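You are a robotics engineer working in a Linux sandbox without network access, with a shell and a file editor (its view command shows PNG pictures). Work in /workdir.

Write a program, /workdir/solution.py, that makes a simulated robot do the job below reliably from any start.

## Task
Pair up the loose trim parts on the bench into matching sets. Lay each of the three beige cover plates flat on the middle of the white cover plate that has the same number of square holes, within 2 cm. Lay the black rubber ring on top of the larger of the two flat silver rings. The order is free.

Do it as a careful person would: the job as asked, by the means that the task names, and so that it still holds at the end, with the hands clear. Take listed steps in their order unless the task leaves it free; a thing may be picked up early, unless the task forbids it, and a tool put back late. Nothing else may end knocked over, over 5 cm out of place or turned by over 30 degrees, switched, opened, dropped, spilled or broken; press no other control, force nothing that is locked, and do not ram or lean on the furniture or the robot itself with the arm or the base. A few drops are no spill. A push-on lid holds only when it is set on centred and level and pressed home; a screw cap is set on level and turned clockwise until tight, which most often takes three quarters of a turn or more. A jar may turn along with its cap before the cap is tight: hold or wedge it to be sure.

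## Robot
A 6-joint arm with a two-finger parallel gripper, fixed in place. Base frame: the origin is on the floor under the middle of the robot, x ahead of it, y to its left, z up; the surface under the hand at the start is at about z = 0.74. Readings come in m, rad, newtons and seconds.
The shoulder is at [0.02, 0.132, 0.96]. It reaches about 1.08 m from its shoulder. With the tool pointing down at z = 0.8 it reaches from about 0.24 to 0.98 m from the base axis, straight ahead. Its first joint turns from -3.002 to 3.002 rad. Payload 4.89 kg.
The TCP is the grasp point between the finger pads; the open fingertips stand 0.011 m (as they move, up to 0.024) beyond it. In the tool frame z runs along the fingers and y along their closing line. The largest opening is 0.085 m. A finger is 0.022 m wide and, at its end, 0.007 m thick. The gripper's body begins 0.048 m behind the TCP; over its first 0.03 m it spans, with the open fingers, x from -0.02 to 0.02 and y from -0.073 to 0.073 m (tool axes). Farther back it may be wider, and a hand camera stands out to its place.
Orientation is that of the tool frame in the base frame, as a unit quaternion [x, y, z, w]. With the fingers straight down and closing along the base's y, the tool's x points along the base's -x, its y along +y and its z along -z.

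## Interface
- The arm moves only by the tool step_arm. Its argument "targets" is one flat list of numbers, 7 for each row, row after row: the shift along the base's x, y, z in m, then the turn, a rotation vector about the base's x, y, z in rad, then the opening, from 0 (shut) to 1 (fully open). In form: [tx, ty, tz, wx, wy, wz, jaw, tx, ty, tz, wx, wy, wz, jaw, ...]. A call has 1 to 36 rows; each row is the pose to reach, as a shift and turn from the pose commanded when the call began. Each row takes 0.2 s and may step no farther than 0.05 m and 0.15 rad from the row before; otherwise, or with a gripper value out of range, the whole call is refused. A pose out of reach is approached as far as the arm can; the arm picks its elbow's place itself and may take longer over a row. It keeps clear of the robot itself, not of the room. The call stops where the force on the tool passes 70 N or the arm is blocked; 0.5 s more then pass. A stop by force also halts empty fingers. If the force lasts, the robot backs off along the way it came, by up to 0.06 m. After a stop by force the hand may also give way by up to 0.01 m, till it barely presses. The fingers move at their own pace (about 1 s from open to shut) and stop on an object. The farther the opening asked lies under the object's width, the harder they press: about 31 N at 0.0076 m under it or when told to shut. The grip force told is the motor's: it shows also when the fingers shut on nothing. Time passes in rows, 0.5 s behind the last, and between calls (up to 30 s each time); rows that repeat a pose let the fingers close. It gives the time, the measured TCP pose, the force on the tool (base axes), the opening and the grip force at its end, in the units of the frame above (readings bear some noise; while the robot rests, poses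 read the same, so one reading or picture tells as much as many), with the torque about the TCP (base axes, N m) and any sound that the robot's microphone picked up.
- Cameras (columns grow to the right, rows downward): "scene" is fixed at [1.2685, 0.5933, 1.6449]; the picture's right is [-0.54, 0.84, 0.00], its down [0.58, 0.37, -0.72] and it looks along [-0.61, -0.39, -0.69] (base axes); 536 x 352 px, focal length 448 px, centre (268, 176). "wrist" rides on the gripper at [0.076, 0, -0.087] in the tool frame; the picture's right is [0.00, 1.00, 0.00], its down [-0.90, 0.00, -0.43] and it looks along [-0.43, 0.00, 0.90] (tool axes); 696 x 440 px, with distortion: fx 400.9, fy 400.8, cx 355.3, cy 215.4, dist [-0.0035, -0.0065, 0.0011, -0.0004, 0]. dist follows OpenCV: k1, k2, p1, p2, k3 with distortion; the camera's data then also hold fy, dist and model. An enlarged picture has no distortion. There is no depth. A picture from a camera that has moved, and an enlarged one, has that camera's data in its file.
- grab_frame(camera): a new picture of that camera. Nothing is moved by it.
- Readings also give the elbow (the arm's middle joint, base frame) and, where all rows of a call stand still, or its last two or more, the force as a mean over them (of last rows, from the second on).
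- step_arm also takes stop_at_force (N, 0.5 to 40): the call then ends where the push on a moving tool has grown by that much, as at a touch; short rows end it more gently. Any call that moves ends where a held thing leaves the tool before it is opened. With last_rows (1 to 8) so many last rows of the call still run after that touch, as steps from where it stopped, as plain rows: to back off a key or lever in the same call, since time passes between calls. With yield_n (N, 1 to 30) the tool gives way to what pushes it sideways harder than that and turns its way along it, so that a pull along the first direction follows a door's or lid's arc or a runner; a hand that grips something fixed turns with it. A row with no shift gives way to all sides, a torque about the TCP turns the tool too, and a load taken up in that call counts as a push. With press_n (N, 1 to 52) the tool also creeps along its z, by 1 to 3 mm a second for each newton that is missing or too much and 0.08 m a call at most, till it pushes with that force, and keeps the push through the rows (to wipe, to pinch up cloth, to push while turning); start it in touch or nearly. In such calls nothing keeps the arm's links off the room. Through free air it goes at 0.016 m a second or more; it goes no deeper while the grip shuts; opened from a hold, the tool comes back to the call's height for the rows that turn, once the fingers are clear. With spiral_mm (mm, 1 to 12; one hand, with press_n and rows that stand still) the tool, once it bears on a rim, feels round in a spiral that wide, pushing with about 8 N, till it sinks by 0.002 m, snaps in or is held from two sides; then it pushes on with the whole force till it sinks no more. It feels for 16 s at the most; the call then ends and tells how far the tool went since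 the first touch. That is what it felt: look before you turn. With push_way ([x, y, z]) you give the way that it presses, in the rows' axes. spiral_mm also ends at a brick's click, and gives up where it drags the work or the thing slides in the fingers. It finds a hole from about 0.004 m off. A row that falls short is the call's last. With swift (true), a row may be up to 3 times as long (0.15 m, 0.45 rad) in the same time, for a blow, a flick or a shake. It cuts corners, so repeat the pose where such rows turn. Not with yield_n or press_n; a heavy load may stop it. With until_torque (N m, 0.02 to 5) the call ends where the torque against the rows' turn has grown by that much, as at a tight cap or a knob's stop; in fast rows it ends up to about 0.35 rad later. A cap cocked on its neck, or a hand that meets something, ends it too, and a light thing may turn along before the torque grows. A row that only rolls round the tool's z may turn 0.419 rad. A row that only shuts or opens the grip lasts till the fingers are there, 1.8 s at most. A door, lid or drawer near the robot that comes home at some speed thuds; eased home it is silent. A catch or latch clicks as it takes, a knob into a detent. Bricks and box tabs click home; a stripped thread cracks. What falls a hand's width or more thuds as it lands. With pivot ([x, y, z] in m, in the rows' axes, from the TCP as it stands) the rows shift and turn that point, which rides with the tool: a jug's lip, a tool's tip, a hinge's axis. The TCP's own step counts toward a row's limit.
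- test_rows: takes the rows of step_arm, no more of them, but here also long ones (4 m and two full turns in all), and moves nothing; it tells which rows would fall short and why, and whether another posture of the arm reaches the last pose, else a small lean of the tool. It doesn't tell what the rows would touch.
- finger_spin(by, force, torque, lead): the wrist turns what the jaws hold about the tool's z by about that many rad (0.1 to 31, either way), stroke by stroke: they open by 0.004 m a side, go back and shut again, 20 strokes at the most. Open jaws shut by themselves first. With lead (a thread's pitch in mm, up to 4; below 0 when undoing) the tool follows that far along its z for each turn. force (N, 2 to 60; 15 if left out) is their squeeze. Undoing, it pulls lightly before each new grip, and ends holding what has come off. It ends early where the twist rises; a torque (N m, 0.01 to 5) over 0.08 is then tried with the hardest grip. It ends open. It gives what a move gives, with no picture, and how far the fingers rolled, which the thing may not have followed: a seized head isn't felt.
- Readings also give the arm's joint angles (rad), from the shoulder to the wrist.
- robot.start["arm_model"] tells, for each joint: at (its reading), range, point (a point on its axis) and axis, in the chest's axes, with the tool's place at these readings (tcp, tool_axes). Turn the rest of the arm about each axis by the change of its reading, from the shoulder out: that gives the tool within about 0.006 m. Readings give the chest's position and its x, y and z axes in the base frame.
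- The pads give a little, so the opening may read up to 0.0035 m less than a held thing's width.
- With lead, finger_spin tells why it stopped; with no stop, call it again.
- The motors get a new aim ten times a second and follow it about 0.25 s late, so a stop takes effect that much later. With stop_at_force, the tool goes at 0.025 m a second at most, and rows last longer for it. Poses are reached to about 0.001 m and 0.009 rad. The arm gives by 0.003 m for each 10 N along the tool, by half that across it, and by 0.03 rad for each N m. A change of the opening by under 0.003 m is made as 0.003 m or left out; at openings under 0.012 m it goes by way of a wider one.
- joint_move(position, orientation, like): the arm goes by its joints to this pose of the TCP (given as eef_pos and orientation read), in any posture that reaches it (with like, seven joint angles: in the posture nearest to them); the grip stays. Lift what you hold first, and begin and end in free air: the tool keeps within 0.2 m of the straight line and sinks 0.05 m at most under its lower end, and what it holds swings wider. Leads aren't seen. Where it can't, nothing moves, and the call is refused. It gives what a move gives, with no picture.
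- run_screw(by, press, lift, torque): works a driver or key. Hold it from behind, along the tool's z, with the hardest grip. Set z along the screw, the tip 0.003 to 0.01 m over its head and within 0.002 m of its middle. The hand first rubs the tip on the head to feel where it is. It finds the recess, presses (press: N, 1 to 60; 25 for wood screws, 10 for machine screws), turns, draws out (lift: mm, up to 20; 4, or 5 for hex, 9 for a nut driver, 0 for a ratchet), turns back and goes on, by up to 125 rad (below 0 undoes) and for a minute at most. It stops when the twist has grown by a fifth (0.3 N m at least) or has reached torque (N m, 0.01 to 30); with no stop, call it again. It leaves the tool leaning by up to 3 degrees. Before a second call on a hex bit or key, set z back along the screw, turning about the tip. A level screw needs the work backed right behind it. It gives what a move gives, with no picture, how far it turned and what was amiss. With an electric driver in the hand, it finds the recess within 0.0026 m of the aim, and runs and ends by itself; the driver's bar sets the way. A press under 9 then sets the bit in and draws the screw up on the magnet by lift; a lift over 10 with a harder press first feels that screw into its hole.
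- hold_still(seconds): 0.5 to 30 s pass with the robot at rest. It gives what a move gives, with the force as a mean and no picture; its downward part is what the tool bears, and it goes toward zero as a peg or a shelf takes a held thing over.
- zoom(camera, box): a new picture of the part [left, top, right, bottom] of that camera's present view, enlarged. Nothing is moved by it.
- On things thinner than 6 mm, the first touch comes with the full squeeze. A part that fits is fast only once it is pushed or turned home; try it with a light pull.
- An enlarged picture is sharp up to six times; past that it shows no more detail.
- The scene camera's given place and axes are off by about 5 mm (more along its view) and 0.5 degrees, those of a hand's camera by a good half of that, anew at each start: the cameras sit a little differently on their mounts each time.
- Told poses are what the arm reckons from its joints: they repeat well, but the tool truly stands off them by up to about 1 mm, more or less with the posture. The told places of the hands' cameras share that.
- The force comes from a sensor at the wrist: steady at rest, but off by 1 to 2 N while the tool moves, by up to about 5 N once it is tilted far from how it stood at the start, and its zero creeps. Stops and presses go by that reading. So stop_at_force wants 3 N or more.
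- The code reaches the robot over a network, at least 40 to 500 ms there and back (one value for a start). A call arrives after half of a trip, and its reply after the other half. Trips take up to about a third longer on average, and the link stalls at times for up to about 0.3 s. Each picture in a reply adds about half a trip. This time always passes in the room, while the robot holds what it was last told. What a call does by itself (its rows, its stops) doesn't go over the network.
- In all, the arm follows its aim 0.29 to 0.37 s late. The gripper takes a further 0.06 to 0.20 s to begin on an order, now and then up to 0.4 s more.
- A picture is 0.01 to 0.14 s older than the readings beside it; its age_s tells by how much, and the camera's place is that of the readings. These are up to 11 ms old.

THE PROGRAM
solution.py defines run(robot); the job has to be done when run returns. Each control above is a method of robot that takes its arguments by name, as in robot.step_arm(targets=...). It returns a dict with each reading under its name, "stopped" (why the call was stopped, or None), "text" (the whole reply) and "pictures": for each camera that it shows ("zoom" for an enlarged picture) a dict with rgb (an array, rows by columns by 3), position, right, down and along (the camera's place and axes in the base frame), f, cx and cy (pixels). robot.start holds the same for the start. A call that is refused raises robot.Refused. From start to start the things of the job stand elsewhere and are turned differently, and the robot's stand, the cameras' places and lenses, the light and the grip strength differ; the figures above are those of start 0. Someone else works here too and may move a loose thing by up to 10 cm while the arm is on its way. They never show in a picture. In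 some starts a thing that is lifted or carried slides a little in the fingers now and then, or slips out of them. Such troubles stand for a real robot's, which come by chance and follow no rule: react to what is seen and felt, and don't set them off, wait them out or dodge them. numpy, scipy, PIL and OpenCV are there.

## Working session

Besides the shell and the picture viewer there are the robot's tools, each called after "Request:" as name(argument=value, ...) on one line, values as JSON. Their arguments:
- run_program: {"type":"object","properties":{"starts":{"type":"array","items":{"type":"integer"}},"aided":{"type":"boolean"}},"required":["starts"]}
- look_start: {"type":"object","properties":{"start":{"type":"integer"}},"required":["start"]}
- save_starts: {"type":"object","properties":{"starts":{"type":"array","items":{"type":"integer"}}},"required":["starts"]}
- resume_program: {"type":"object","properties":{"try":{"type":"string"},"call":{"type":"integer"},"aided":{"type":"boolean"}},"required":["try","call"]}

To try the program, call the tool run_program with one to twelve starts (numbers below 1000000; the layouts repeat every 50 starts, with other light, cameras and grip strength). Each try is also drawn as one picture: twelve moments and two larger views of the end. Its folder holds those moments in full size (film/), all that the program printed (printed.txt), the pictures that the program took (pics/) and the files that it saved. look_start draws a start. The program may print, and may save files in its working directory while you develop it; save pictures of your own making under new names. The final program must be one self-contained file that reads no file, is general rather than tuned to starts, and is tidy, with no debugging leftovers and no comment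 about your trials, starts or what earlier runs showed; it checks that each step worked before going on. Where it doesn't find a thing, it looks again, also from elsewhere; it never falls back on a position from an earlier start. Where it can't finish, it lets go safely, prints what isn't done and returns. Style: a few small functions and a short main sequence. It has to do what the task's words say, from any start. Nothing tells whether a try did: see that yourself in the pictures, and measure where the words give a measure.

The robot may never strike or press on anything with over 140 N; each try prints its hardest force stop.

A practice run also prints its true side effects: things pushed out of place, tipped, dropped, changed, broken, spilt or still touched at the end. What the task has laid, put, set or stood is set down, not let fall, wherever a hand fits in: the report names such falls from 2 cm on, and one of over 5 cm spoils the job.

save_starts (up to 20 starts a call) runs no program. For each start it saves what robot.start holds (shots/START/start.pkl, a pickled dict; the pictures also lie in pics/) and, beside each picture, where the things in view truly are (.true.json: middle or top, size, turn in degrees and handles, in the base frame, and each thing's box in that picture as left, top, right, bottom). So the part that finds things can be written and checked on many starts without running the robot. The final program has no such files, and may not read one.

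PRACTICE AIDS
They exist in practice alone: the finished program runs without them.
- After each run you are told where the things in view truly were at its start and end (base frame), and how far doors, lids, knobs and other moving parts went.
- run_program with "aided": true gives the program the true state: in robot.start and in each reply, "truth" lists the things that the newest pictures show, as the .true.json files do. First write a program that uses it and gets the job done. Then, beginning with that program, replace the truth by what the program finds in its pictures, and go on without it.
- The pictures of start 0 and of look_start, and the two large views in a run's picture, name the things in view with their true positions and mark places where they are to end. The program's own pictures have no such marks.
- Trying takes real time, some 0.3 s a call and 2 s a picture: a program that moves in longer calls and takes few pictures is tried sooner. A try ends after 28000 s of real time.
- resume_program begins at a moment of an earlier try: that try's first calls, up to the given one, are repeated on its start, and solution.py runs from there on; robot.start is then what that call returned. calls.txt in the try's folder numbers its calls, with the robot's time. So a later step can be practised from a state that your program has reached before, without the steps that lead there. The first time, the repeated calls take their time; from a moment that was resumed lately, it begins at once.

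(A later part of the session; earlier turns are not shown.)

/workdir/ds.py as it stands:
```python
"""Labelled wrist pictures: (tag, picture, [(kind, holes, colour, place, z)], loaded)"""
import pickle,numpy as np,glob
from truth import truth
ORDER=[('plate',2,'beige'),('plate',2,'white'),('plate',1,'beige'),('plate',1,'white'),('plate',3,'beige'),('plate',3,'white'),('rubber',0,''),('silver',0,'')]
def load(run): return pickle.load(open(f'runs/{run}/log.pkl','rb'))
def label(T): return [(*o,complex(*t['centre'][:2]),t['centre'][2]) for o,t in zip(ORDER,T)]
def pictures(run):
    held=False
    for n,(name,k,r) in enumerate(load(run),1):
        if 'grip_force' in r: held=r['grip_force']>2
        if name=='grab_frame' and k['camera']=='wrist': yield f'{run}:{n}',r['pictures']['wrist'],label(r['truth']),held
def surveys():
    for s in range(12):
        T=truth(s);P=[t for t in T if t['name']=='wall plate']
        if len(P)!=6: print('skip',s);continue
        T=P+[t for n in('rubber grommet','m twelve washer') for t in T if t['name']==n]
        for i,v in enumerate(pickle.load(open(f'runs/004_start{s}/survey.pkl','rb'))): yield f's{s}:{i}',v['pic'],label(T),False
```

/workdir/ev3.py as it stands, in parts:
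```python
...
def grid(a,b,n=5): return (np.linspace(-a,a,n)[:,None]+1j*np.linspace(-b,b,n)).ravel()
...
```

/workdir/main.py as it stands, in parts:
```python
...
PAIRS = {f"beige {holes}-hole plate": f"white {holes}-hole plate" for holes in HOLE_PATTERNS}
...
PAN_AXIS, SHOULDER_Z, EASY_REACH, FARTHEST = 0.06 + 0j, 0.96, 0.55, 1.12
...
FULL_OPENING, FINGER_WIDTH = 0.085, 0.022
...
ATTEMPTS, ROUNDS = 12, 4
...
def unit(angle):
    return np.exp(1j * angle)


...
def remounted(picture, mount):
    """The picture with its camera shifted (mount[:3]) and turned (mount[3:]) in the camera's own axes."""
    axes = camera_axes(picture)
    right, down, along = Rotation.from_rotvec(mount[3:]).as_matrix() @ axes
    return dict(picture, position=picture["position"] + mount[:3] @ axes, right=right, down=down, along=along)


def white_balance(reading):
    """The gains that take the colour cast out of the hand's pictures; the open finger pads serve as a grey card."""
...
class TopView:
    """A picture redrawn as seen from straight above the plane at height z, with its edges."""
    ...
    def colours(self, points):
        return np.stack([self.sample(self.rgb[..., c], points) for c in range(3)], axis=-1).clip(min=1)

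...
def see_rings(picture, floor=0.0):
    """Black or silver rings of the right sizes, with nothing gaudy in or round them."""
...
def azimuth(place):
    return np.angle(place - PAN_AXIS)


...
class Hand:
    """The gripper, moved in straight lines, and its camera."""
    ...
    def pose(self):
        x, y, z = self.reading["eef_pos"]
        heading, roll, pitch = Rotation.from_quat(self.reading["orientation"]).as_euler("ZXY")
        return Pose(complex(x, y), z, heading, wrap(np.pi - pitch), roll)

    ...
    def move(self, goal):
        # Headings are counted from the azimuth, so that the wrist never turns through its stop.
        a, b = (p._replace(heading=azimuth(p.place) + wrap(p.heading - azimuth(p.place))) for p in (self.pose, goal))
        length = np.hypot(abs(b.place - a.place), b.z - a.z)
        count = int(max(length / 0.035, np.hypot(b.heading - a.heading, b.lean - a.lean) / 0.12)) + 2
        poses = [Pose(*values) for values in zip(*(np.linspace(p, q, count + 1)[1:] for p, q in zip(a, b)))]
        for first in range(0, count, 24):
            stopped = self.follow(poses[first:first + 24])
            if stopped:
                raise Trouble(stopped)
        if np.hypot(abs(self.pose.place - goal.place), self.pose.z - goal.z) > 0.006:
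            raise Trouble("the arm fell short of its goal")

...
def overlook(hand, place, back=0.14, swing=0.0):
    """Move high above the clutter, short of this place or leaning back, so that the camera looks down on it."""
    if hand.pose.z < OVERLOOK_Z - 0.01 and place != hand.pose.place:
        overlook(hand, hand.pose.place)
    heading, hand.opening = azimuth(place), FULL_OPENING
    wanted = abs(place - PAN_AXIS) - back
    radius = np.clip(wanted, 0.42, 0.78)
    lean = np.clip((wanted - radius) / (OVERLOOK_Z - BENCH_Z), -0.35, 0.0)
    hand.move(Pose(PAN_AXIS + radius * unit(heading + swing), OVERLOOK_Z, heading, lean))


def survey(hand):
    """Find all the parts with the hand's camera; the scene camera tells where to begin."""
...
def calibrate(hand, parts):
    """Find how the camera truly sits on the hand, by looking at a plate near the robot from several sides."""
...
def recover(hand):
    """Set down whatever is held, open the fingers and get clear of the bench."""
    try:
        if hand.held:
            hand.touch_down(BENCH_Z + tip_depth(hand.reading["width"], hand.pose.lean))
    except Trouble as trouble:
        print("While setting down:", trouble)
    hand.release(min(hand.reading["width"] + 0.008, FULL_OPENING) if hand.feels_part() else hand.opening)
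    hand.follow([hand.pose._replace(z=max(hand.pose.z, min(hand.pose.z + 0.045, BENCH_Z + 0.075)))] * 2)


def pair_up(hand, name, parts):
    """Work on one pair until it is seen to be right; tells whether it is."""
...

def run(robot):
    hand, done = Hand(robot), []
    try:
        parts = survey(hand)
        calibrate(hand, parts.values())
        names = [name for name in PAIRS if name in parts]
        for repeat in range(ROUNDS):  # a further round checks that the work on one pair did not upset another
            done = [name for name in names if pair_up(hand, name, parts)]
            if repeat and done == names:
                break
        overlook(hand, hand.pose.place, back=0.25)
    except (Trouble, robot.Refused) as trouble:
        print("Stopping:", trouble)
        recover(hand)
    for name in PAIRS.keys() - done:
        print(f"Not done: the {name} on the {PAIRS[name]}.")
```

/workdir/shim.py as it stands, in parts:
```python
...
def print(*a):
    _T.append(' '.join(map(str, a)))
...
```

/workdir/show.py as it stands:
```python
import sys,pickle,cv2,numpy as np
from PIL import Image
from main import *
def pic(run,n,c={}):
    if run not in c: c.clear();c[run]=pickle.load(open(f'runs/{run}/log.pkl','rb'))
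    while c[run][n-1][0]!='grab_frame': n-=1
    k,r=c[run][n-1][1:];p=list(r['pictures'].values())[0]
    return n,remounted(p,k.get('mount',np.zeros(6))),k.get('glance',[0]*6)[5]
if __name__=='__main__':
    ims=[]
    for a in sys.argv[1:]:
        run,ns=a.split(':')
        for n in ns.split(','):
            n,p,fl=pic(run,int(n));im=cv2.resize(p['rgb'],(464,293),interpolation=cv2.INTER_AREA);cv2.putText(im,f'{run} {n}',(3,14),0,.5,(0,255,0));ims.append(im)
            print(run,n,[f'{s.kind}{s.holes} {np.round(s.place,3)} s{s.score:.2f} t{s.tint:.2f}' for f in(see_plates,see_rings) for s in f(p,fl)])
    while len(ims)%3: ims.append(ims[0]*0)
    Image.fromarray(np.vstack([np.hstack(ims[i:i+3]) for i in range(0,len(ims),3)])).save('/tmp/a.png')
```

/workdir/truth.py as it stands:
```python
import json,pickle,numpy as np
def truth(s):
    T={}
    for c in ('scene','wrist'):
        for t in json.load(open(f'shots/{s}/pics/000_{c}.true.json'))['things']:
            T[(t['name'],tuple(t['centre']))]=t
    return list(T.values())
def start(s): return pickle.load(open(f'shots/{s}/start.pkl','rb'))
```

```bash
cd /workdir && grep -n "glance\|^[a-zA-Z]" runs/024_start323/trace.txt | cut -c1-130 | head -52; python - <<'E'
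s=open('show.py').read()
s=s.replace("return n,remounted(p,k.get('mount',np.zeros(6))),k.get('glance',[0]*6)[5]","""L=c[run];i=next(i for i,(a,b,_) in enumerate(L) if a=='grab_frame' and b['camera']=='wrist');p=dict(p,gains=white_balance(dict(L[i-1][2],pictures=L[i][2]['pictures'])))
    return n,remounted(p,k.get('mount',np.zeros(6))),k.get('glance',[0]*6)[5]""")
open('show.py','w').write(s)
E
python show.py 024_start323:45,47,49,51,53,59,63,66,100,135,137,141 | cut -c1-260
```

```text
26:  [30] glance plate1 True (0.6285+0.6999j) 28.8 partner (0.8371+0.0079j)
28:  [32] glance plate1b True (0.8357+0.0092j) 99.9 partner (0.6285+0.6999j)
30:  [34] glance plate1b True (0.8352+0.0094j) 99.7 partner (0.6285+0.6999j)
37:The beige 1-hole plate: it slipped out of the fingers.
42:  [45] glance plate1 False (0.6285+0.6999j) 28.8 partner (0.6278+0.6992j)
44:  [47] glance plate1 False (0.6285+0.6999j) 28.8 partner (0.6389+0.6725j)
46:  [49] glance plate1 False (0.6285+0.6999j) 28.8 partner (0.6361+0.6749j)
48:  [51] glance plate1 False (0.6285+0.6999j) 28.8 partner (0.6361+0.6749j)
50:  [53] glance plate1b False (0.6361+0.6749j) 25.9 partner (0.6285+0.6999j)
52:  [55] glance plate1b True (0.6385+0.6722j) 25.8 partner (0.6285+0.6999j)
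53:sticks out 1
55:  [57] glance plate1b True (0.636+0.6749j) 25.9 partner (0.6285+0.6999j)
56:sticks out 1
58:  [59] glance plate1b False (0.636+0.6749j) 25.9 partner (0.6285+0.6999j)
60:  [61] glance plate1b True (0.6386+0.6723j) 25.9 partner (0.6285+0.6999j)
62:  [63] glance plate1b False (0.6386+0.6723j) 25.9 partner (0.6285+0.6999j)
65:  [66] glance plate1b False (0.6386+0.6723j) 25.9 partner (0.6285+0.6999j)
67:  [68] glance plate1b True (0.6354+0.6718j) 25.5 partner (0.6285+0.6999j)
73:put aside plate 1
75:The beige 1-hole plate: it slipped out of the fingers.
80:  [79] glance plate1 True (0.628+0.6996j) 28.7 partner (0.7135+0.4008j)
82:  [81] glance plate1b True (0.7131+0.4038j) 165.5 partner (0.6282+0.699j)
84:  [83] glance plate1b True (0.7104+0.403j) 165.6 partner (0.6282+0.699j)
91:  [90] glance plate1 False (0.6282+0.699j) 28.8 partner (0.6274+0.6992j)
97:  [96] glance plate1b True (0.6279+0.6973j) 28.9 partner (0.6282+0.699j)
99:  [98] glance plate2 True (0.7084+0.1829j) 133.1 partner (0.7527-0.3569j)
101:  [100] glance plate2b False (0.7527-0.3569j) 90.0 partner (0.7084+0.1829j)
103:  [102] glance plate2b True (0.7508-0.3566j) 90.0 partner (0.7084+0.1829j)
105:  [104] glance plate2b True (0.7509-0.3563j) 90.0 partner (0.7084+0.1829j)
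112:  [111] glance plate2 False (0.7084+0.1829j) 133.1 partner (0.7085+0.1825j)
118:  [117] glance plate2b True (0.7083+0.1821j) 133.1 partner (0.7084+0.1829j)
120:  [119] glance plate3 True (0.6592-0.1365j) 84.6 partner (0.7377+0.428j)
122:  [121] glance plate3b True (0.7368+0.4244j) 80.4 partner (0.6592-0.1365j)
124:  [123] glance plate3b True (0.7359+0.4249j) 80.4 partner (0.6592-0.1365j)
132:The beige 3-hole plate: it slipped out of the fingers.
137:  [135] glance plate3 False (0.6592-0.1365j) 84.6 partner (0.6553-0.136j)
139:  [137] glance plate3 False (0.6592-0.1365j) 84.6 partner (0.6545-0.1374j)
141:  [139] glance plate3 False (0.6592-0.1365j) 84.6 partner (0.6553-0.1349j)
143:  [141] glance plate3 False (0.6592-0.1365j) 84.6 partner (0.6559-0.1362j)
145:  [143] glance plate3b True (0.6551-0.1359j) 82.1 partner (0.6592-0.1365j)
147:  [145] glance plate3b True (0.6557-0.1358j) 81.9 partner (0.6592-0.1365j)
149:  [147] glance plate3b True (0.6534-0.1351j) 81.8 partner (0.6592-0.1365j)
156:  [154] glance plate3 False (0.6592-0.1365j) 84.6 partner (0.6594-0.137j)
161:  [159] glance plate3b True (0.6592-0.137j) 84.6 partner (0.6592-0.1365j)
163:  [161] glance silver0 True (0.8003+0.1129j) 0.0 partner (0.7986-0.2333j)
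165:  [163] glance rubber0 True (0.794-0.2294j) 0.0 partner (0.8003+0.1138j)
167:  [165] glance rubber0 True (0.7991-0.2317j) 0.0 partner (0.8003+0.1138j)
174:  [172] glance silver0 True (0.7997+0.1134j) 0.0 partner (0.7975+0.1143j)
181:  [179] glance rubber0 True (0.7997+0.1149j) 0.0 partner (0.7997+0.1134j)
183:  [181] glance plate1b True (0.6277+0.6975j) 28.8 partner (0.6282+0.699j)
185:  [183] glance plate2b True (0.7081+0.1822j) 132.9 partner (0.7084+0.1829j)
187:  [185] glance plate3b True (0.6588-0.137j) 84.4 partner (0.6592-0.1365j)
024_start323 45 ['plate3 (0.737+0.426j) s0.92 t0.17']
024_start323 47 ['plate1 (0.639+0.673j) s0.76 t0.15']
024_start323 49 ['plate1 (0.636+0.675j) s0.78 t0.22', 'plate3 (0.737+0.426j) s0.93 t0.17']
024_start323 51 ['plate3 (0.737+0.426j) s0.92 t0.03']
024_start323 53 ['plate3 (0.737+0.426j) s0.93 t0.15']
024_start323 59 ['plate3 (0.737+0.426j) s0.92 t0.09']
024_start323 63 []
024_start323 66 ['plate3 (0.734+0.427j) s0.92 t0.09']
024_start323 100 ['plate3 (0.659-0.137j) s0.92 t-0.09', 'plate2 (0.752-0.357j) s0.69 t-0.03', 'rubber0 (0.799-0.231j) s0.69 t0.00']
024_start323 135 ['plate3 (0.655-0.136j) s0.81 t0.10', 'plate2 (0.713+0.185j) s0.69 t0.03', 'rubber0 (0.794-0.23j) s0.76 t0.00', 'silver0 (0.801+0.113j) s0.97 t0.00']
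024_start323 137 ['plate3 (0.655-0.137j) s0.77 t0.05', 'plate2 (0.712+0.184j) s0.87 t0.05', 'rubber0 (0.794-0.229j) s0.76 t0.00', 'silver0 (0.801+0.113j) s0.97 t0.00']
024_start323 141 ['plate3 (0.656-0.136j) s0.79 t0.06', 'plate3 (0.656-0.136j) s0.79 t0.06', 'plate2 (0.714+0.185j) s0.71 t0.02', 'rubber0 (0.794-0.23j) s0.75 t0.00']
```

View /tmp/a.png

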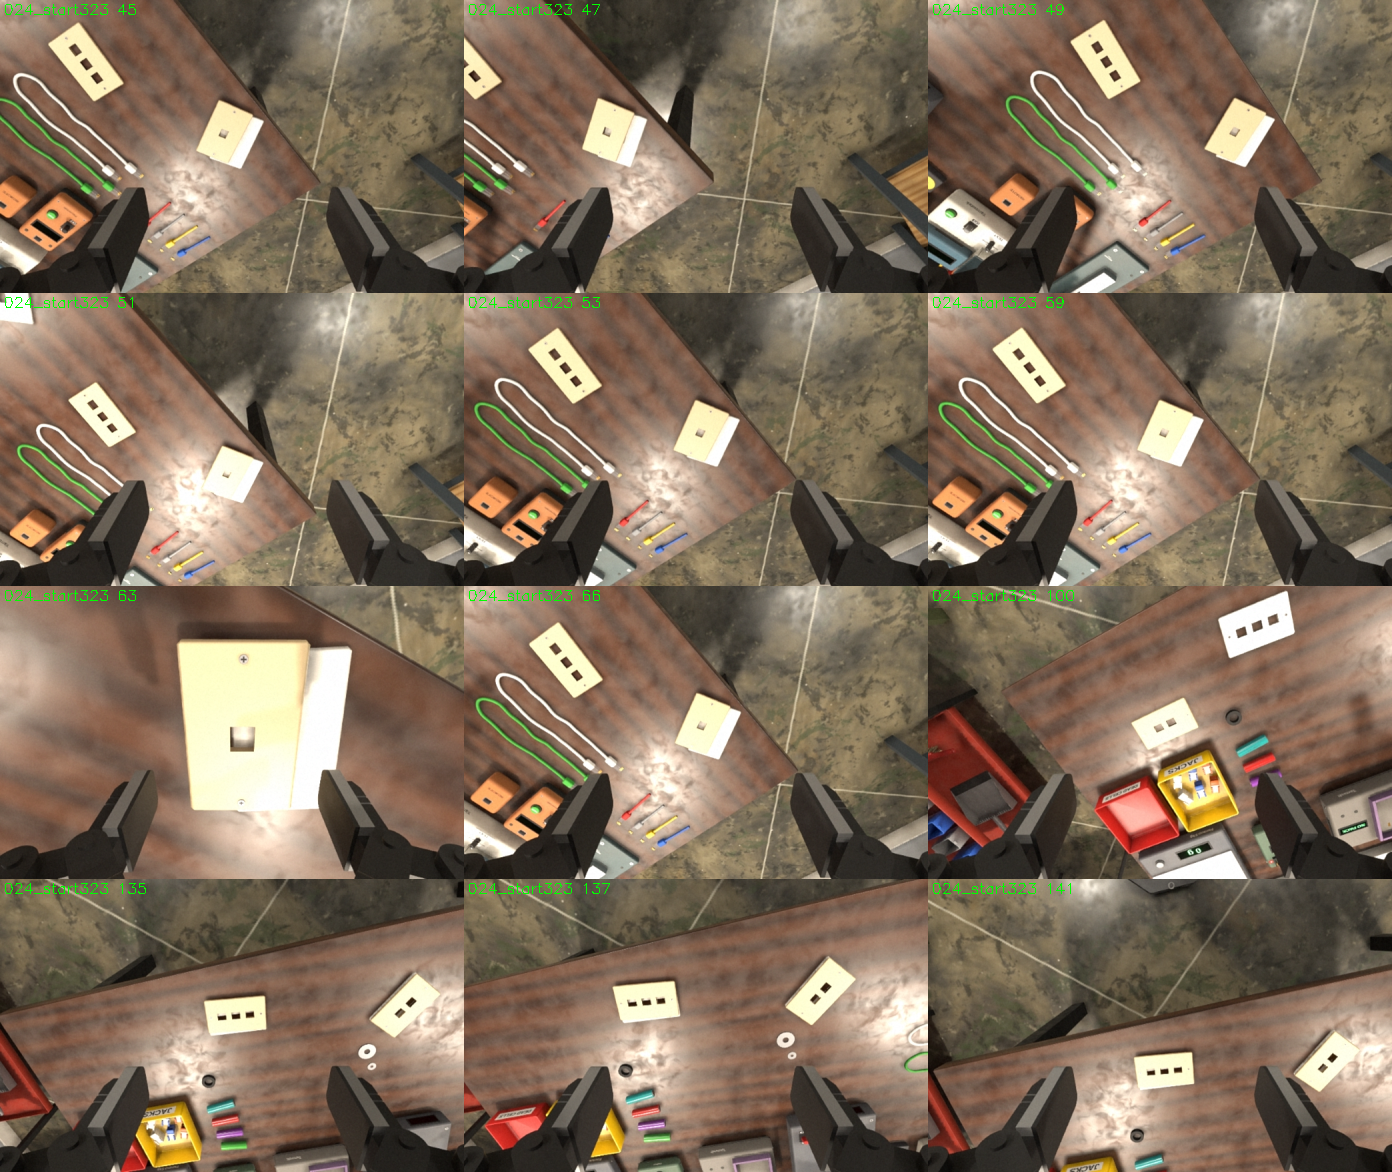

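```bash
cd /workdir && python - <<'E'
s=open('main.py').read()
def rep(a,b):
    global s
    assert s.count(a)==1,a
    s=s.replace(a,b)
rep('''        length = np.hypot(abs(b.place - a.place), b.z - a.z)
        count = int(max(length / 0.035, np.hypot(b.heading - a.heading, b.lean - a.lean) / 0.12)) + 2
''','''        length = np.hypot(abs(b.place - a.place), b.z - a.z)
        angle = np.linalg.norm([b.heading - a.heading, b.lean - a.lean, b.roll - a.roll])
        count = int(max(length / 0.035, angle / 0.12)) + 2
''')
rep('''    heading, hand.opening = azimuth(place), FULL_OPENING
    wanted =''','''    heading, hand.opening = azimuth(place), FULL_OPENING
    if abs(heading - azimuth(hand.pose.place)) > 1.2:  # go round the robot rather than close past it
        overlook(hand, PAN_AXIS + 0.7 * unit((heading + azimuth(hand.pose.place)) / 2))
    wanted =''')
rep('''        except Trouble as trouble:
            print(f"The {name}: {trouble}.")''','''        except (Trouble, hand.robot.Refused) as trouble:
            print(f"The {name}: {trouble}.")''')
a=s.index("def run(robot):")
s=s[:a]+'''def run(robot):
    hand, done = Hand(robot), {}
    try:
        parts = survey(hand)
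        calibrate(hand, parts.values())
        for repeat in range(ROUNDS):  # a further round checks that the work on one pair did not upset another
            for name in filter(parts.get, PAIRS):
                done[name] = pair_up(hand, name, parts)
            if repeat and all(done.values()):
                break
        overlook(hand, hand.pose.place, back=0.25)
    except (Trouble, robot.Refused) as trouble:
        print("Stopping:", trouble)
        recover(hand)
    for name, partner in PAIRS.items():
        if not done.get(name):
            print(f"Not done: the {name} on the {partner}.")
'''
open('main.py','w').write(s)
E
awk 'length>120' main.py; cat main.py shim.py > solution.py; python -c "import solution"
```

```text
(no output)
```

Request:
run_program(starts=[106,406,201,202,203,204,207,208,210,211,212,213], aided=true)

```text
start 106: the program ran to its end; ended at 292 s after 136 calls; force stops 0; side effects: none; picture: runs/025_start106/film.png
truly, at the start (base frame, m): wall plate middle [0.426, -0.342, 0.743], turned 0.0 degrees; wall plate middle [0.375, 0.249, 0.743], turned 9.0 degrees; wall plate middle [0.613, 0.105, 0.743], turned 10.0 degrees; wall plate middle [0.432, 0.79, 0.743], turned 164.0 degrees; wall plate middle [0.344, 0.486, 0.743], turned -10.0 degrees; wall plate middle [0.426, -0.175, 0.743], turned -133.0 degrees; rubber grommet middle [0.533, 0.286, 0.745], turned 55.0 degrees; m twelve washer middle [0.792, 0.482, 0.741], turned -105.0 degrees; m six washer middle [0.655, 0.23, 0.741], turned -90.0 degrees; lithium cell middle [0.618, -0.07, 0.749], turned -83.0 degrees; lithium cell middle [0.662, -0.07, 0.749], turned -88.0 degrees; insert press power switch middle [0.784, 0.272, 0.795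], turned to -24.0 degrees (shut -24.0, open 24.0); lithium cell middle [0.706, -0.07, 0.749], turned -93.0 degrees; insert press handle middle [0.853, 0.34, 0.957], slid to -0.0 (shut 0.0, open 0.062); lithium cell middle [0.75, -0.07, 0.749], turned -98.0 degrees; keystone jack middle [0.616, -0.17, 0.755], turned -98.0 degrees
truly, at the end (base frame, m): wall plate middle [0.376, 0.25, 0.75], turned -171.0 degrees; wall plate middle [0.375, 0.249, 0.743], turned 9.0 degrees; wall plate middle [0.432, 0.789, 0.75], turned 164.0 degrees; wall plate middle [0.432, 0.79, 0.743], turned 164.0 degrees; wall plate middle [0.427, -0.175, 0.75], turned -134.0 degrees; wall plate middle [0.426, -0.175, 0.743], turned -133.0 degrees; rubber grommet middle [0.791, 0.481, 0.748], turned 58.0 degrees; m twelve washer middle [0.792, 0.482, 0.741], turned -105.0 degrees; insert press handle middle [0.853, 0.34, 0.957], slid to -0.0 (shut 0.0, open 0.062); m six washer middle [0.655, 0.23, 0.741], turned -90.0 degrees
truly, parts that move: insert press power switch turns from -24 (shut) to 24 (open) degrees: -24 at the start, -24 to -24 on the way, -24 at the end; insert press handle slides from 0 (shut) to 62 (open) mm: -0 at the start, -0 to -0 on the way, -0 at the end; cable tester test button slides from 0 (shut) to 3 (open) mm: -0 at the start, -0 to -0 on the way, -0 at the end; cable tester power switch turns from -24 (shut) to 24 (open) degrees: -24 at the start, -24 to -24 on the way, -24 at the end; white lead second plug latch tab turns from 0 (shut) to 7 (open) degrees: -0 at the start, -0 to -0 on the way, -0 at the end; label printer print button slides from 0 (shut) to 3 (open) mm: -0 at the start, -0 to -0 on the way, -0 at the end

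start 406: the program ran to its end; ended at 263 s after 123 calls; force stops 0; side effects: none; picture: runs/025_start406/film.png
truly, at the start (base frame, m): wall plate middle [0.426, -0.342, 0.743], turned 0.0 degrees; wall plate middle [0.375, 0.249, 0.743], turned 9.0 degrees; wall plate middle [0.613, 0.105, 0.743], turned 10.0 degrees; wall plate middle [0.432, 0.79, 0.743], turned 164.0 degrees; wall plate middle [0.344, 0.486, 0.743], turned -10.0 degrees; wall plate middle [0.426, -0.175, 0.743], turned -133.0 degrees; rubber grommet middle [0.533, 0.286, 0.745], turned 55.0 degrees; m twelve washer middle [0.792, 0.482, 0.741], turned -105.0 degrees; lithium cell middle [0.618, -0.07, 0.749], turned -83.0 degrees; lithium cell middle [0.662, -0.07, 0.749], turned -88.0 degrees; lithium cell middle [0.706, -0.07, 0.749], turned -93.0 degrees; keystone jack middle [0.616, -0.17, 0.755], turned -98.0 degrees; keystone jack middle [0.668, -0.172, 0.755], turned -108.0 degrees; keystone jack middle [0.617, -0.201, 0.755], turned -107.0 degrees; lithium cell middle [0.75, -0.07, 0.749], turned -98.0 degrees; m six washer middle [0.655, 0.23, 0.741], turned -90.0 degrees
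truly, at the end (base frame, m): wall plate middle [0.376, 0.25, 0.75], turned -171.0 degrees; wall plate middle [0.375, 0.249, 0.743], turned 9.0 degrees; wall plate middle [0.434, 0.792, 0.75], turned 164.0 degrees; wall plate middle [0.432, 0.79, 0.743], turned 164.0 degrees; wall plate middle [0.427, -0.173, 0.75], turned -133.0 degrees; wall plate middle [0.426, -0.175, 0.743], turned -133.0 degrees; rubber grommet middle [0.79, 0.482, 0.748], turned 58.0 degrees; m twelve washer middle [0.792, 0.482, 0.741], turned -105.0 degrees; insert press handle middle [0.853, 0.34, 0.957], slid to -0.0 (shut 0.0, open 0.062); m six washer middle [0.655, 0.23, 0.741], turned -90.0 degrees
truly, parts that move: insert press handle slides from 0 (shut) to 62 (open) mm: -0 at the start, -0 to -0 on the way, -0 at the end; insert press power switch turns from -24 (shut) to 24 (open) degrees: -24 at the start, -24 to -24 on the way, -24 at the end; white lead second plug latch tab turns from 0 (shut) to 7 (open) degrees: -0 at the start, -0 to -0 on the way, -0 at the end; label printer print button slides from 0 (shut) to 3 (open) mm: -0 at the start, -0 to -0 on the way, -0 at the end; label printer power switch turns from -24 (shut) to 24 (open) degrees: -24 at the start, -24 to -24 on the way, -24 at the end

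start 201: the program ran to its end; ended at 245 s after 122 calls; force stops 0; side effects: none; picture: runs/025_start201/film.png
truly, at the start (base frame, m): wall plate middle [0.693, -0.478, 0.743], turned 0.0 degrees; wall plate middle [0.683, 0.098, 0.743], turned -76.0 degrees; wall plate middle [0.873, -0.099, 0.743], turned 10.0 degrees; wall plate middle [0.702, 0.396, 0.743], turned -40.0 degrees; wall plate middle [0.82, 0.222, 0.743], turned -10.0 degrees; wall plate middle [0.696, -0.31, 0.743], turned 132.0 degrees; rubber grommet middle [0.813, 0.053, 0.745], turned -60.0 degrees; m twelve washer middle [1.005, -0.013, 0.741], turned -121.0 degrees
truly, at the end (base frame, m): wall plate middle [0.684, 0.097, 0.75], turned 104.0 degrees; wall plate middle [0.683, 0.098, 0.743], turned -76.0 degrees; wall plate middle [0.702, 0.395, 0.75], turned 140.0 degrees; wall plate middle [0.702, 0.396, 0.743], turned -40.0 degrees; wall plate middle [0.697, -0.309, 0.75], turned -48.0 degrees; wall plate middle [0.696, -0.31, 0.743], turned 132.0 degrees; rubber grommet middle [1.003, -0.013, 0.748], turned -61.0 degrees; m twelve washer middle [1.005, -0.013, 0.741], turned -121.0 degrees
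truly, parts that move: insert press handle slides from 0 (shut) to 62 (open) mm: -0 at the start, -0 to -0 on the way, -0 at the end; insert press power switch turns from -24 (shut) to 24 (open) degrees: -24 at the start, -24 to -24 on the way, -24 at the end

start 202: the program ran to its end; ended at 299 s after 148 calls; force stops 0; side effects: none; picture: runs/025_start202/film.png
truly, at the start (base frame, m): wall plate middle [0.629, -0.484, 0.743], turned 0.0 degrees; wall plate middle [0.686, -0.005, 0.743], turned -98.0 degrees; wall plate middle [0.81, -0.145, 0.743], turned 10.0 degrees; wall plate middle [0.676, 0.527, 0.743], turned -118.0 degrees; wall plate middle [0.728, 0.306, 0.743], turned -10.0 degrees; wall plate middle [0.757, -0.287, 0.743], turned -73.0 degrees; rubber grommet middle [0.851, -0.377, 0.745], turned 72.0 degrees; m twelve washer middle [0.93, 0.107, 0.741], turned -33.0 degrees
truly, at the end (base frame, m): wall plate middle [0.684, -0.006, 0.75], turned 82.0 degrees; wall plate middle [0.684, -0.005, 0.743], turned -98.0 degrees; wall plate middle [0.675, 0.527, 0.75], turned 63.0 degrees; wall plate middle [0.676, 0.527, 0.743], turned -118.0 degrees; wall plate middle [0.758, -0.288, 0.75], turned -73.0 degrees; wall plate middle [0.757, -0.287, 0.743], turned -73.0 degrees; rubber grommet middle [0.928, 0.106, 0.748], turned 104.0 degrees; m twelve washer middle [0.93, 0.107, 0.741], turned -33.0 degrees
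truly, parts that move: insert press power switch turns from -24 (shut) to 24 (open) degrees: -24 at the start, -24 to -24 on the way, -24 at the end; insert press handle slides from 0 (shut) to 62 (open) mm: -0 at the start, -0 to -0 on the way, -0 at the end; cable tester test button slides from 0 (shut) to 3 (open) mm: -0 at the start, -0 to -0 on the way, -0 at the end; cable tester power switch turns from -24 (shut) to 24 (open) degrees: -24 at the start, -24 to -24 on the way, -24 at the end

start 203: the program ran to its end; ended at 525 s after 220 calls; force stops 0; side effects: none; picture: runs/025_start203/film.png
truly, at the start (base frame, m): wall plate middle [0.695, -0.532, 0.743], turned 0.0 degrees; wall plate middle [0.804, 0.158, 0.743], turned 34.0 degrees; wall plate middle [0.68, -0.147, 0.743], turned 10.0 degrees; wall plate middle [0.747, 0.393, 0.743], turned 107.0 degrees; wall plate middle [0.647, 0.239, 0.743], turned -10.0 degrees; wall plate middle [0.778, -0.351, 0.743], turned 165.0 degrees; rubber grommet middle [0.994, -0.129, 0.745], turned 137.0 degrees; m twelve washer middle [0.785, 0.044, 0.741], turned 58.0 degrees
truly, at the end (base frame, m): wall plate middle [0.806, 0.158, 0.75], turned 33.0 degrees; wall plate middle [0.804, 0.158, 0.743], turned 34.0 degrees; wall plate middle [0.746, 0.393, 0.75], turned 107.0 degrees; wall plate middle [0.747, 0.393, 0.743], turned 107.0 degrees; wall plate middle [0.778, -0.351, 0.75], turned 166.0 degrees; wall plate middle [0.778, -0.351, 0.743], turned 165.0 degrees; rubber grommet middle [0.784, 0.044, 0.748], turned 149.0 degrees; m twelve washer middle [0.785, 0.044, 0.741], turned 58.0 degrees
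truly, parts that move: insert press handle slides from 0 (shut) to 62 (open) mm: -0 at the start, -0 to -0 on the way, -0 at the end; insert press power switch turns from -24 (shut) to 24 (open) degrees: -24 at the start, -24 to -24 on the way, -24 at the end; cable tester test button slides from 0 (shut) to 3 (open) mm: -0 at the start, -0 to -0 on the way, -0 at the end; cell tester test button slides from 0 (shut) to 3 (open) mm: -0 at the start, -0 to -0 on the way, -0 at the end

start 204: the program ran to its end; ended at 577 s after 304 calls; force stops 0; side effects: none; picture: runs/025_start204/film.png
truly, at the start (base frame, m): wall plate middle [0.668, -0.526, 0.743], turned 0.0 degrees; wall plate middle [0.646, 0.149, 0.743], turned -76.0 degrees; wall plate middle [0.636, -0.026, 0.743], turned 10.0 degrees; wall plate middle [0.69, 0.49, 0.743], turned -76.0 degrees; wall plate middle [0.775, 0.253, 0.743], turned -10.0 degrees; wall plate middle [0.824, -0.158, 0.743], turned 27.0 degrees; rubber grommet middle [0.884, -0.024, 0.745], turned 57.0 degrees; m twelve washer middle [0.801, 0.032, 0.741], turned 18.0 degrees
truly, at the end (base frame, m): wall plate middle [0.647, 0.152, 0.75], turned 104.0 degrees; wall plate middle [0.647, 0.151, 0.743], turned -76.0 degrees; wall plate middle [0.688, 0.495, 0.75], turned 102.0 degrees; wall plate middle [0.69, 0.494, 0.743], turned -78.0 degrees; wall plate middle [0.824, -0.157, 0.75], turned -153.0 degrees; wall plate middle [0.824, -0.158, 0.743], turned 27.0 degrees; rubber grommet middle [0.8, 0.032, 0.748], turned 62.0 degrees; m twelve washer middle [0.801, 0.032, 0.741], turned 18.0 degrees
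truly, parts that move: insert press power switch turns from -24 (shut) to 24 (open) degrees: -24 at the start, -24 to -24 on the way, -24 at the end; cable tester test button slides from 0 (shut) to 3 (open) mm: -0 at the start, -0 to -0 on the way, -0 at the end; insert press handle slides from 0 (shut) to 62 (open) mm: -0 at the start, -0 to -0 on the way, -0 at the end

start 207: the program ran to its end; ended at 428 s after 191 calls; force stops 0; side effects: none; picture: runs/025_start207/film.png
truly, at the start (base frame, m): wall plate middle [0.654, -0.403, 0.743], turned 0.0 degrees; wall plate middle [0.635, 0.074, 0.743], turned -10.0 degrees; wall plate middle [0.792, 0.029, 0.743], turned 10.0 degrees; wall plate middle [0.738, 0.563, 0.743], turned -106.0 degrees; wall plate middle [0.634, 0.421, 0.743], turned -10.0 degrees; wall plate middle [0.84, -0.241, 0.743], turned -4.0 degrees; rubber grommet middle [0.63, -0.167, 0.744], turned 21.0 degrees; m twelve washer middle [0.915, 0.224, 0.741], turned 101.0 degrees; m six washer middle [0.855, 0.03, 0.741], turned -90.0 degrees; lithium cell middle [0.918, -0.27, 0.749], turned -83.0 degrees; lithium cell middle [0.962, -0.27, 0.749], turned -88.0 degrees; keystone jack middle [0.916, -0.37, 0.755], turned -98.0 degrees
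truly, at the end (base frame, m): wall plate middle [0.634, 0.074, 0.75], turned 170.0 degrees; wall plate middle [0.635, 0.074, 0.743], turned -10.0 degrees; wall plate middle [0.737, 0.563, 0.75], turned 75.0 degrees; wall plate middle [0.738, 0.564, 0.743], turned -105.0 degrees; wall plate middle [0.841, -0.242, 0.75], turned 176.0 degrees; wall plate middle [0.84, -0.241, 0.743], turned -4.0 degrees; rubber grommet middle [0.914, 0.224, 0.748], turned 52.0 degrees; m twelve washer middle [0.915, 0.224, 0.741], turned 101.0 degrees
truly, parts that move: insert press power switch turns from -24 (shut) to 24 (open) degrees: -24 at the start, -24 to -24 on the way, -24 at the end; insert press handle slides from 0 (shut) to 62 (open) mm: -0 at the start, -0 to -0 on the way, -0 at the end; cable tester test button slides from 0 (shut) to 3 (open) mm: -0 at the start, -0 to -0 on the way, -0 at the end; cable tester power switch turns from -24 (shut) to 24 (open) degrees: -24 at the start, -24 to -24 on the way, -24 at the end

start 208: the program ran to its end; ended at 928 s after 524 calls; force stops 0; side effects: none; picture: runs/025_start208/film.png
truly, at the start (base frame, m): wall plate middle [0.669, -0.512, 0.743], turned 0.0 degrees; wall plate middle [0.758, 0.073, 0.743], turned -36.0 degrees; wall plate middle [0.753, -0.237, 0.743], turned 10.0 degrees; wall plate middle [0.631, 0.355, 0.743], turned 42.0 degrees; wall plate middle [0.892, 0.259, 0.743], turned -10.0 degrees; wall plate middle [0.593, -0.259, 0.743], turned 149.0 degrees; rubber grommet middle [0.755, -0.068, 0.744], turned -156.0 degrees; m twelve washer middle [0.752, 0.22, 0.741], turned -149.0 degrees
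truly, at the end (base frame, m): wall plate middle [0.755, 0.075, 0.75], turned 141.0 degrees; wall plate middle [0.757, 0.074, 0.743], turned -37.0 degrees; wall plate middle [0.63, 0.355, 0.75], turned 42.0 degrees; wall plate middle [0.631, 0.355, 0.743], turned 42.0 degrees; wall plate middle [0.594, -0.259, 0.75], turned 150.0 degrees; wall plate middle [0.593, -0.26, 0.743], turned 149.0 degrees; rubber grommet middle [0.743, 0.218, 0.758], turned -71.0 degrees; m twelve washer middle [0.752, 0.22, 0.741], turned -149.0 degrees
truly, parts that move: insert press handle slides from 0 (shut) to 62 (open) mm: -0 at the start, -0 to -0 on the way, -0 at the end; insert press power switch turns from -24 (shut) to 24 (open) degrees: -24 at the start, -24 to -24 on the way, -24 at the end

start 210: the program ran to its end; ended at 486 s after 230 calls; force stops 0; side effects: none; picture: runs/025_start210/film.png
truly, at the start (base frame, m): wall plate middle [0.823, -0.575, 0.743], turned 0.0 degrees; wall plate middle [0.772, 0.094, 0.743], turned -46.0 degrees; wall plate middle [0.85, -0.065, 0.743], turned 10.0 degrees; wall plate middle [0.756, 0.557, 0.743], turned 123.0 degrees; wall plate middle [0.748, 0.236, 0.743], turned -10.0 degrees; wall plate middle [0.835, -0.209, 0.743], turned -105.0 degrees; rubber grommet middle [0.973, -0.13, 0.745], turned 72.0 degrees; m twelve washer middle [1.022, 0.281, 0.741], turned 62.0 degrees
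truly, at the end (base frame, m): wall plate middle [0.776, 0.089, 0.75], turned 135.0 degrees; wall plate middle [0.777, 0.09, 0.743], turned -45.0 degrees; wall plate middle [0.757, 0.554, 0.75], turned 122.0 degrees; wall plate middle [0.756, 0.557, 0.743], turned 123.0 degrees; wall plate middle [0.835, -0.211, 0.75], turned -105.0 degrees; wall plate middle [0.835, -0.209, 0.743], turned -105.0 degrees; rubber grommet middle [1.02, 0.28, 0.748], turned 85.0 degrees; m twelve washer middle [1.022, 0.281, 0.741], turned 62.0 degrees
truly, parts that move: insert press handle slides from 0 (shut) to 62 (open) mm: -0 at the start, -0 to -0 on the way, -0 at the end; insert press power switch turns from -24 (shut) to 24 (open) degrees: -24 at the start, -24 to -24 on the way, -24 at the end

start 211: the program ran to its end; ended at 220 s after 118 calls; force stops 0; side effects: none; picture: runs/025_start211/film.png
truly, at the start (base frame, m): wall plate middle [0.775, -0.206, 0.743], turned 0.0 degrees; wall plate middle [0.638, 0.17, 0.743], turned -162.0 degrees; wall plate middle [0.753, 0.107, 0.743], turned 10.0 degrees; wall plate middle [0.677, 0.522, 0.743], turned -88.0 degrees; wall plate middle [0.811, 0.392, 0.743], turned -10.0 degrees; wall plate middle [0.663, -0.183, 0.743], turned -108.0 degrees; rubber grommet middle [0.862, -0.156, 0.745], turned 112.0 degrees; m twelve washer middle [0.956, -0.039, 0.741], turned -23.0 degrees
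truly, at the end (base frame, m): wall plate middle [0.638, 0.17, 0.75], turned 18.0 degrees; wall plate middle [0.638, 0.17, 0.743], turned -162.0 degrees; wall plate middle [0.677, 0.522, 0.75], turned 92.0 degrees; wall plate middle [0.677, 0.522, 0.743], turned -88.0 degrees; wall plate middle [0.664, -0.184, 0.75], turned -108.0 degrees; wall plate middle [0.663, -0.183, 0.743], turned -108.0 degrees; rubber grommet middle [0.955, -0.04, 0.748], turned 120.0 degrees; m twelve washer middle [0.956, -0.039, 0.741], turned -23.0 degrees
truly, parts that move: insert press power switch turns from -24 (shut) to 24 (open) degrees: -24 at the start, -24 to -24 on the way, -24 at the end; insert press handle slides from 0 (shut) to 62 (open) mm: -0 at the start, -0 to -0 on the way, -0 at the end; cable tester test button slides from 0 (shut) to 3 (open) mm: -0 at the start, -0 to -0 on the way, -0 at the end; cable tester power switch turns from -24 (shut) to 24 (open) degrees: -24 at the start, -24 to -24 on the way, -24 at the end

start 212: the program ran to its end; ended at 255 s after 117 calls; force stops 0; side effects: none; picture: runs/025_start212/film.png
truly, at the start (base frame, m): wall plate middle [0.735, -0.455, 0.743], turned 0.0 degrees; wall plate middle [0.657, 0.161, 0.743], turned -93.0 degrees; wall plate middle [0.765, -0.043, 0.743], turned 10.0 degrees; wall plate middle [0.659, 0.286, 0.743], turned -91.0 degrees; wall plate middle [0.774, 0.264, 0.743], turned -10.0 degrees; wall plate middle [0.684, -0.23, 0.743], turned -39.0 degrees; rubber grommet middle [0.802, -0.221, 0.744], turned 146.0 degrees; m twelve washer middle [0.769, 0.154, 0.741], turned -146.0 degrees; m six washer middle [0.837, 0.08, 0.741], turned -90.0 degrees
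truly, at the end (base frame, m): wall plate middle [0.657, 0.16, 0.75], turned 86.0 degrees; wall plate middle [0.657, 0.161, 0.743], turned -93.0 degrees; wall plate middle [0.659, 0.284, 0.75], turned 89.0 degrees; wall plate middle [0.659, 0.286, 0.743], turned -91.0 degrees; wall plate middle [0.684, -0.231, 0.75], turned -39.0 degrees; wall plate middle [0.684, -0.23, 0.743], turned -39.0 degrees; rubber grommet middle [0.768, 0.153, 0.748], turned 176.0 degrees; m twelve washer middle [0.769, 0.154, 0.741], turned -146.0 degrees
truly, parts that move: insert press power switch turns from -24 (shut) to 24 (open) degrees: -24 at the start, -24 to -24 on the way, -24 at the end; insert press handle slides from 0 (shut) to 62 (open) mm: -0 at the start, -0 to -0 on the way, -0 at the end

start 213: the program ran to its end; ended at 351 s after 184 calls; force stops 0; side effects: none; picture: runs/025_start213/film.png
truly, at the start (base frame, m): wall plate middle [0.67, -0.575, 0.743], turned 0.0 degrees; wall plate middle [0.731, 0.026, 0.743], turned -92.0 degrees; wall plate middle [0.674, -0.086, 0.743], turned 10.0 degrees; wall plate middle [0.803, 0.415, 0.743], turned -90.0 degrees; wall plate middle [0.755, 0.192, 0.743], turned -10.0 degrees; wall plate middle [0.808, -0.408, 0.743], turned -115.0 degrees; rubber grommet middle [0.91, -0.055, 0.745], turned -15.0 degrees; m twelve washer middle [0.924, 0.159, 0.741], turned 9.0 degrees; m six washer middle [0.848, -0.02, 0.741], turned -90.0 degrees
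truly, at the end (base frame, m): wall plate middle [0.732, 0.025, 0.75], turned 88.0 degrees; wall plate middle [0.731, 0.026, 0.743], turned -92.0 degrees; wall plate middle [0.805, 0.415, 0.75], turned 90.0 degrees; wall plate middle [0.803, 0.415, 0.743], turned -90.0 degrees; wall plate middle [0.806, -0.409, 0.75], turned -115.0 degrees; wall plate middle [0.808, -0.41, 0.743], turned -115.0 degrees; rubber grommet middle [0.923, 0.16, 0.748], turned -4.0 degrees; m twelve washer middle [0.924, 0.159, 0.741], turned 9.0 degrees
truly, parts that move: insert press power switch turns from -24 (shut) to 24 (open) degrees: -24 at the start, -24 to -24 on the way, -24 at the end; cable tester test button slides from 0 (shut) to 3 (open) mm: -0 at the start, -0 to -0 on the way, -0 at the end; insert press handle slides from 0 (shut) to 62 (open) mm: -0 at the start, -0 to -0 on the way, -0 at the end
```

```bash
cd /workdir && python rep.py 025 203 204 207 208 210 | grep -v moved | cut -c1-200 | sed 's/np.float64//g'; python - <<'E'
from ds import *
L=load('025_start208');prev=None
for n,(name,k,r) in enumerate(L,1):
    t=r['truth'][6];cur=(t['centre'],t['tilt'])
    if cur!=prev: print(n,name,cur,t['yaw'],r.get('eef_pos'),r.get('width'),r.get('grip_force'),(r.get('stopped') or '')[:50])
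    prev=cur
E
```

```text
== 025_start203 calls 220 t=525 ['6 [ 2.1 -1.3  1. ] [-0.08 -0.24 -0.04] 0.16'] parts 8
     1 x The beige 1-hole plate: it slipped out of the fingers.
     2 x The beige 3-hole plate: the fingers did not get round it.
     1 x straddle 13 True
     1 x slide 3 105
     3 x The beige 3-hole plate: it slipped out of the fingers.
     end mm [1.0, 2.0, 0.0, 1.0] z [0.75, 0.75, 0.75, 0.748] tilt [0, 0, 0, 0] glance err med 0.8 worst [(2.6, 172), (4.1, 211)] missed [139, 168, 174]
== 025_start204 calls 304 t=577 ['6 [ 0.2 -0.3 -2. ] [-0.14 -0.06  0.01] 0.38'] parts 8
     6 x The beige 1-hole plate: it slipped out of the fingers.
     3 x The beige 1-hole plate: the fingers did not get round it.
     1 x straddle 7 True
     1 x slide 1 -45
     4 x sticks out 1
     2 x put aside plate 1
     1 x straddle 6 True
     1 x The beige 2-hole plate: it slipped out of the fingers.
     end mm [2.2, 1.0, 1.0, 1.0] z [0.75, 0.75, 0.75, 0.748] tilt [0, 0, 0, 0] glance err med 1.3 worst [(3.1, 164), (3.1, 299)] missed [112, 114, 116, 118, 152, 154, 156, 158]
== 025_start207 calls 191 t=428 ['6 [ 0.9 -1.  -1.5] [-0.01 -0.05 -0.2 ] 0.1'] parts 8
     2 x The beige 1-hole plate: it slipped out of the fingers.
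     2 x The beige 3-hole plate: it slipped out of the fingers.
     end mm [1.4, 1.0, 1.4, 1.0] z [0.75, 0.75, 0.75, 0.748] tilt [0, 0, 0, 0] glance err med 1.5 worst [(2.6, 188), (3.5, 190)] missed [60, 62, 64, 66, 126, 143, 180]
== 025_start208 calls 524 t=928 ['6 [ 0.6 -1.6  2.3] [-0.06  0.03  0.15] 0.24'] parts 8
     2 x The beige 3-hole plate: it slipped out of the fingers.
     2 x sticks out 3
     1 x put aside plate 3
     2 x The rubber ring: it slipped out of the fingers.
     18 x The rubber ring: not to be seen.
     3 x The rubber ring: the fingers did not get round it.
     end mm [1.0, 2.2, 1.4, 9.2] z [0.75, 0.75, 0.75, 0.758] tilt [0, 0, 0, 90] glance err med 1.7 worst [(6.8, 523), (9.9, 495)] missed [85, 87, 89, 91, 165, 167, 169, 171, 177, 179, 181, 183, 189, 1
== 025_start210 calls 230 t=486 ['6 [-1.9 -0.  -6.9] [ 0.01 -0.11 -0.21] 0.37'] parts 8
     1 x The beige 2-hole plate: the fingers did not get round it.
     1 x The beige 3-hole plate: it slipped out of the fingers.
     4 x The beige 3-hole plate: the fingers did not get round it.
     1 x straddle 12 False
     1 x straddle 13 True
     1 x slide 3 75
     1 x The rubber ring: it slipped out of the fingers.
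     end mm [3.2, 1.4, 2.0, 2.2] z [0.75, 0.75, 0.75, 0.748] tilt [0, 0, 0, 0] glance err med 1.2 worst [(4.1, 186), (4.2, 98)] missed [100, 114, 227]
1 step_arm ([0.755, -0.068, 0.744], 0) -156.0 [0.4142, 0.226, 1.1295] 0.0852 0.0 
156 step_arm ([0.755, -0.069, 0.745], 0) -155.0 [0.755, -0.0695, 0.7682] 0.0272 15.1 
157 step_arm ([0.754, -0.069, 0.791], 0) -155.0 [0.7544, -0.0699, 0.8149] 0.0272 14.9 
158 step_arm ([0.747, -0.024, 0.755], 90) -71.0 [0.7522, 0.0396, 0.8149] 0.0244 0.1 stopped in row 4: the held thing left the tool; th
159 step_arm ([0.747, -0.023, 0.755], 90) -71.0 [0.7523, 0.0394, 0.815] 0.0244 0.0 
409 step_arm ([0.756, -0.035, 0.755], 109) 23.0 [0.7493, -0.0238, 0.8145] 0.0227 0.1 stopped in row 3: the held thing left the tool; th
410 step_arm ([0.762, 0.002, 0.755], 90) -92.0 [0.7494, -0.0238, 0.8145] 0.0227 0.1 
426 step_arm ([0.762, 0.003, 0.755], 90) -93.0 [0.7646, 0.0003, 0.7718] 0.046 0.8 stopped in row 12: the force on the tool changed b
454 step_arm ([0.766, 0.005, 0.755], 90) -83.0 [0.7657, 0.0046, 0.7679] 0.0241 0.0 
499 step_arm ([0.766, 0.003, 0.755], 90) -82.0 [0.7717, 0.0012, 0.7687] 0.0276 14.4 
500 step_arm ([0.767, 0.003, 0.801], 90) -82.0 [0.7725, 0.0017, 0.8145] 0.03 5.6 
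501 step_arm ([0.742, 0.219, 0.801], 90) -71.0 [0.7499, 0.2194, 0.8147] 0.0276 13.7 
503 step_arm ([0.743, 0.217, 0.801], 90) -71.0 [0.7505, 0.2183, 0.8148] 0.0276 14.2 
504 step_arm ([0.743, 0.217, 0.758], 90) -71.0 [0.7508, 0.2182, 0.7716] 0.0276 13.6 stopped in row 14: the force on the tool changed b
505 step_arm ([0.743, 0.218, 0.758], 90) -71.0 [0.7508, 0.2182, 0.7717] 0.0464 0.1 
```

```bash
cd /workdir && cat > crops.py <<'E'
import sys,pickle,numpy as np,cv2
from main import *
from ds import *
from PIL import Image
def ringviews(run):
    L=load(run);gains=None;mount=np.zeros(6);held=False
    for n,(name,k,r) in enumerate(L,1):
        if name=='step_arm': rd=r;held=r['grip_force']>2
        if name=='grab_frame' and k['camera']=='wrist':
            p=r['pictures']['wrist']
            if gains is None: gains=white_balance(dict(rd,pictures={'wrist':p}))
            if 'glance' in k and k['glance'][0]!='plate' and not held:
                t=r['truth'][6];yield n,dict(remounted(p,k['mount']),gains=gains),complex(*t['centre'][:2]),t,k['glance']
if __name__=='__main__':
    ims=[];seen=set()
    for n,p,pl,t,g in ringviews(sys.argv[1]):
        key=(round(pl.real,2),round(pl.imag,2),t['yaw']//5,*np.round(p['position']/.03))
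        if key in seen: continue
        seen.add(key)
        v=TopView(p,t['centre'][2],.001);tt=np.arange(-.04,.04,.0005);grid=pl+tt[:,None]+1j*tt
        im=np.uint8(np.clip((v.colours(grid.ravel()).reshape(len(tt),len(tt),3)-20)*1.3,0,255)).copy()
        s=(pl-complex(*p['position'][:2]))/(p['position'][2]-t['centre'][2])
        sc=[round(float(x.score),2) for x in see_rings(p,g[5]) if x.kind=='rubber' and abs(x.place-pl)<.03]
        cv2.putText(im,f'{n} s{abs(s):.1f} y{t["yaw"]:.0f} {sc}',(2,12),0,.4,(0,255,0));ims.append(im)
    ims=ims[:40]
    while len(ims)%8: ims.append(ims[0]*0)
    Image.fromarray(np.vstack([np.hstack(ims[i:i+8]) for i in range(0,len(ims),8)])).save('/tmp/a.png')
E
python crops.py 025_start208
```

```text
(no output)
```

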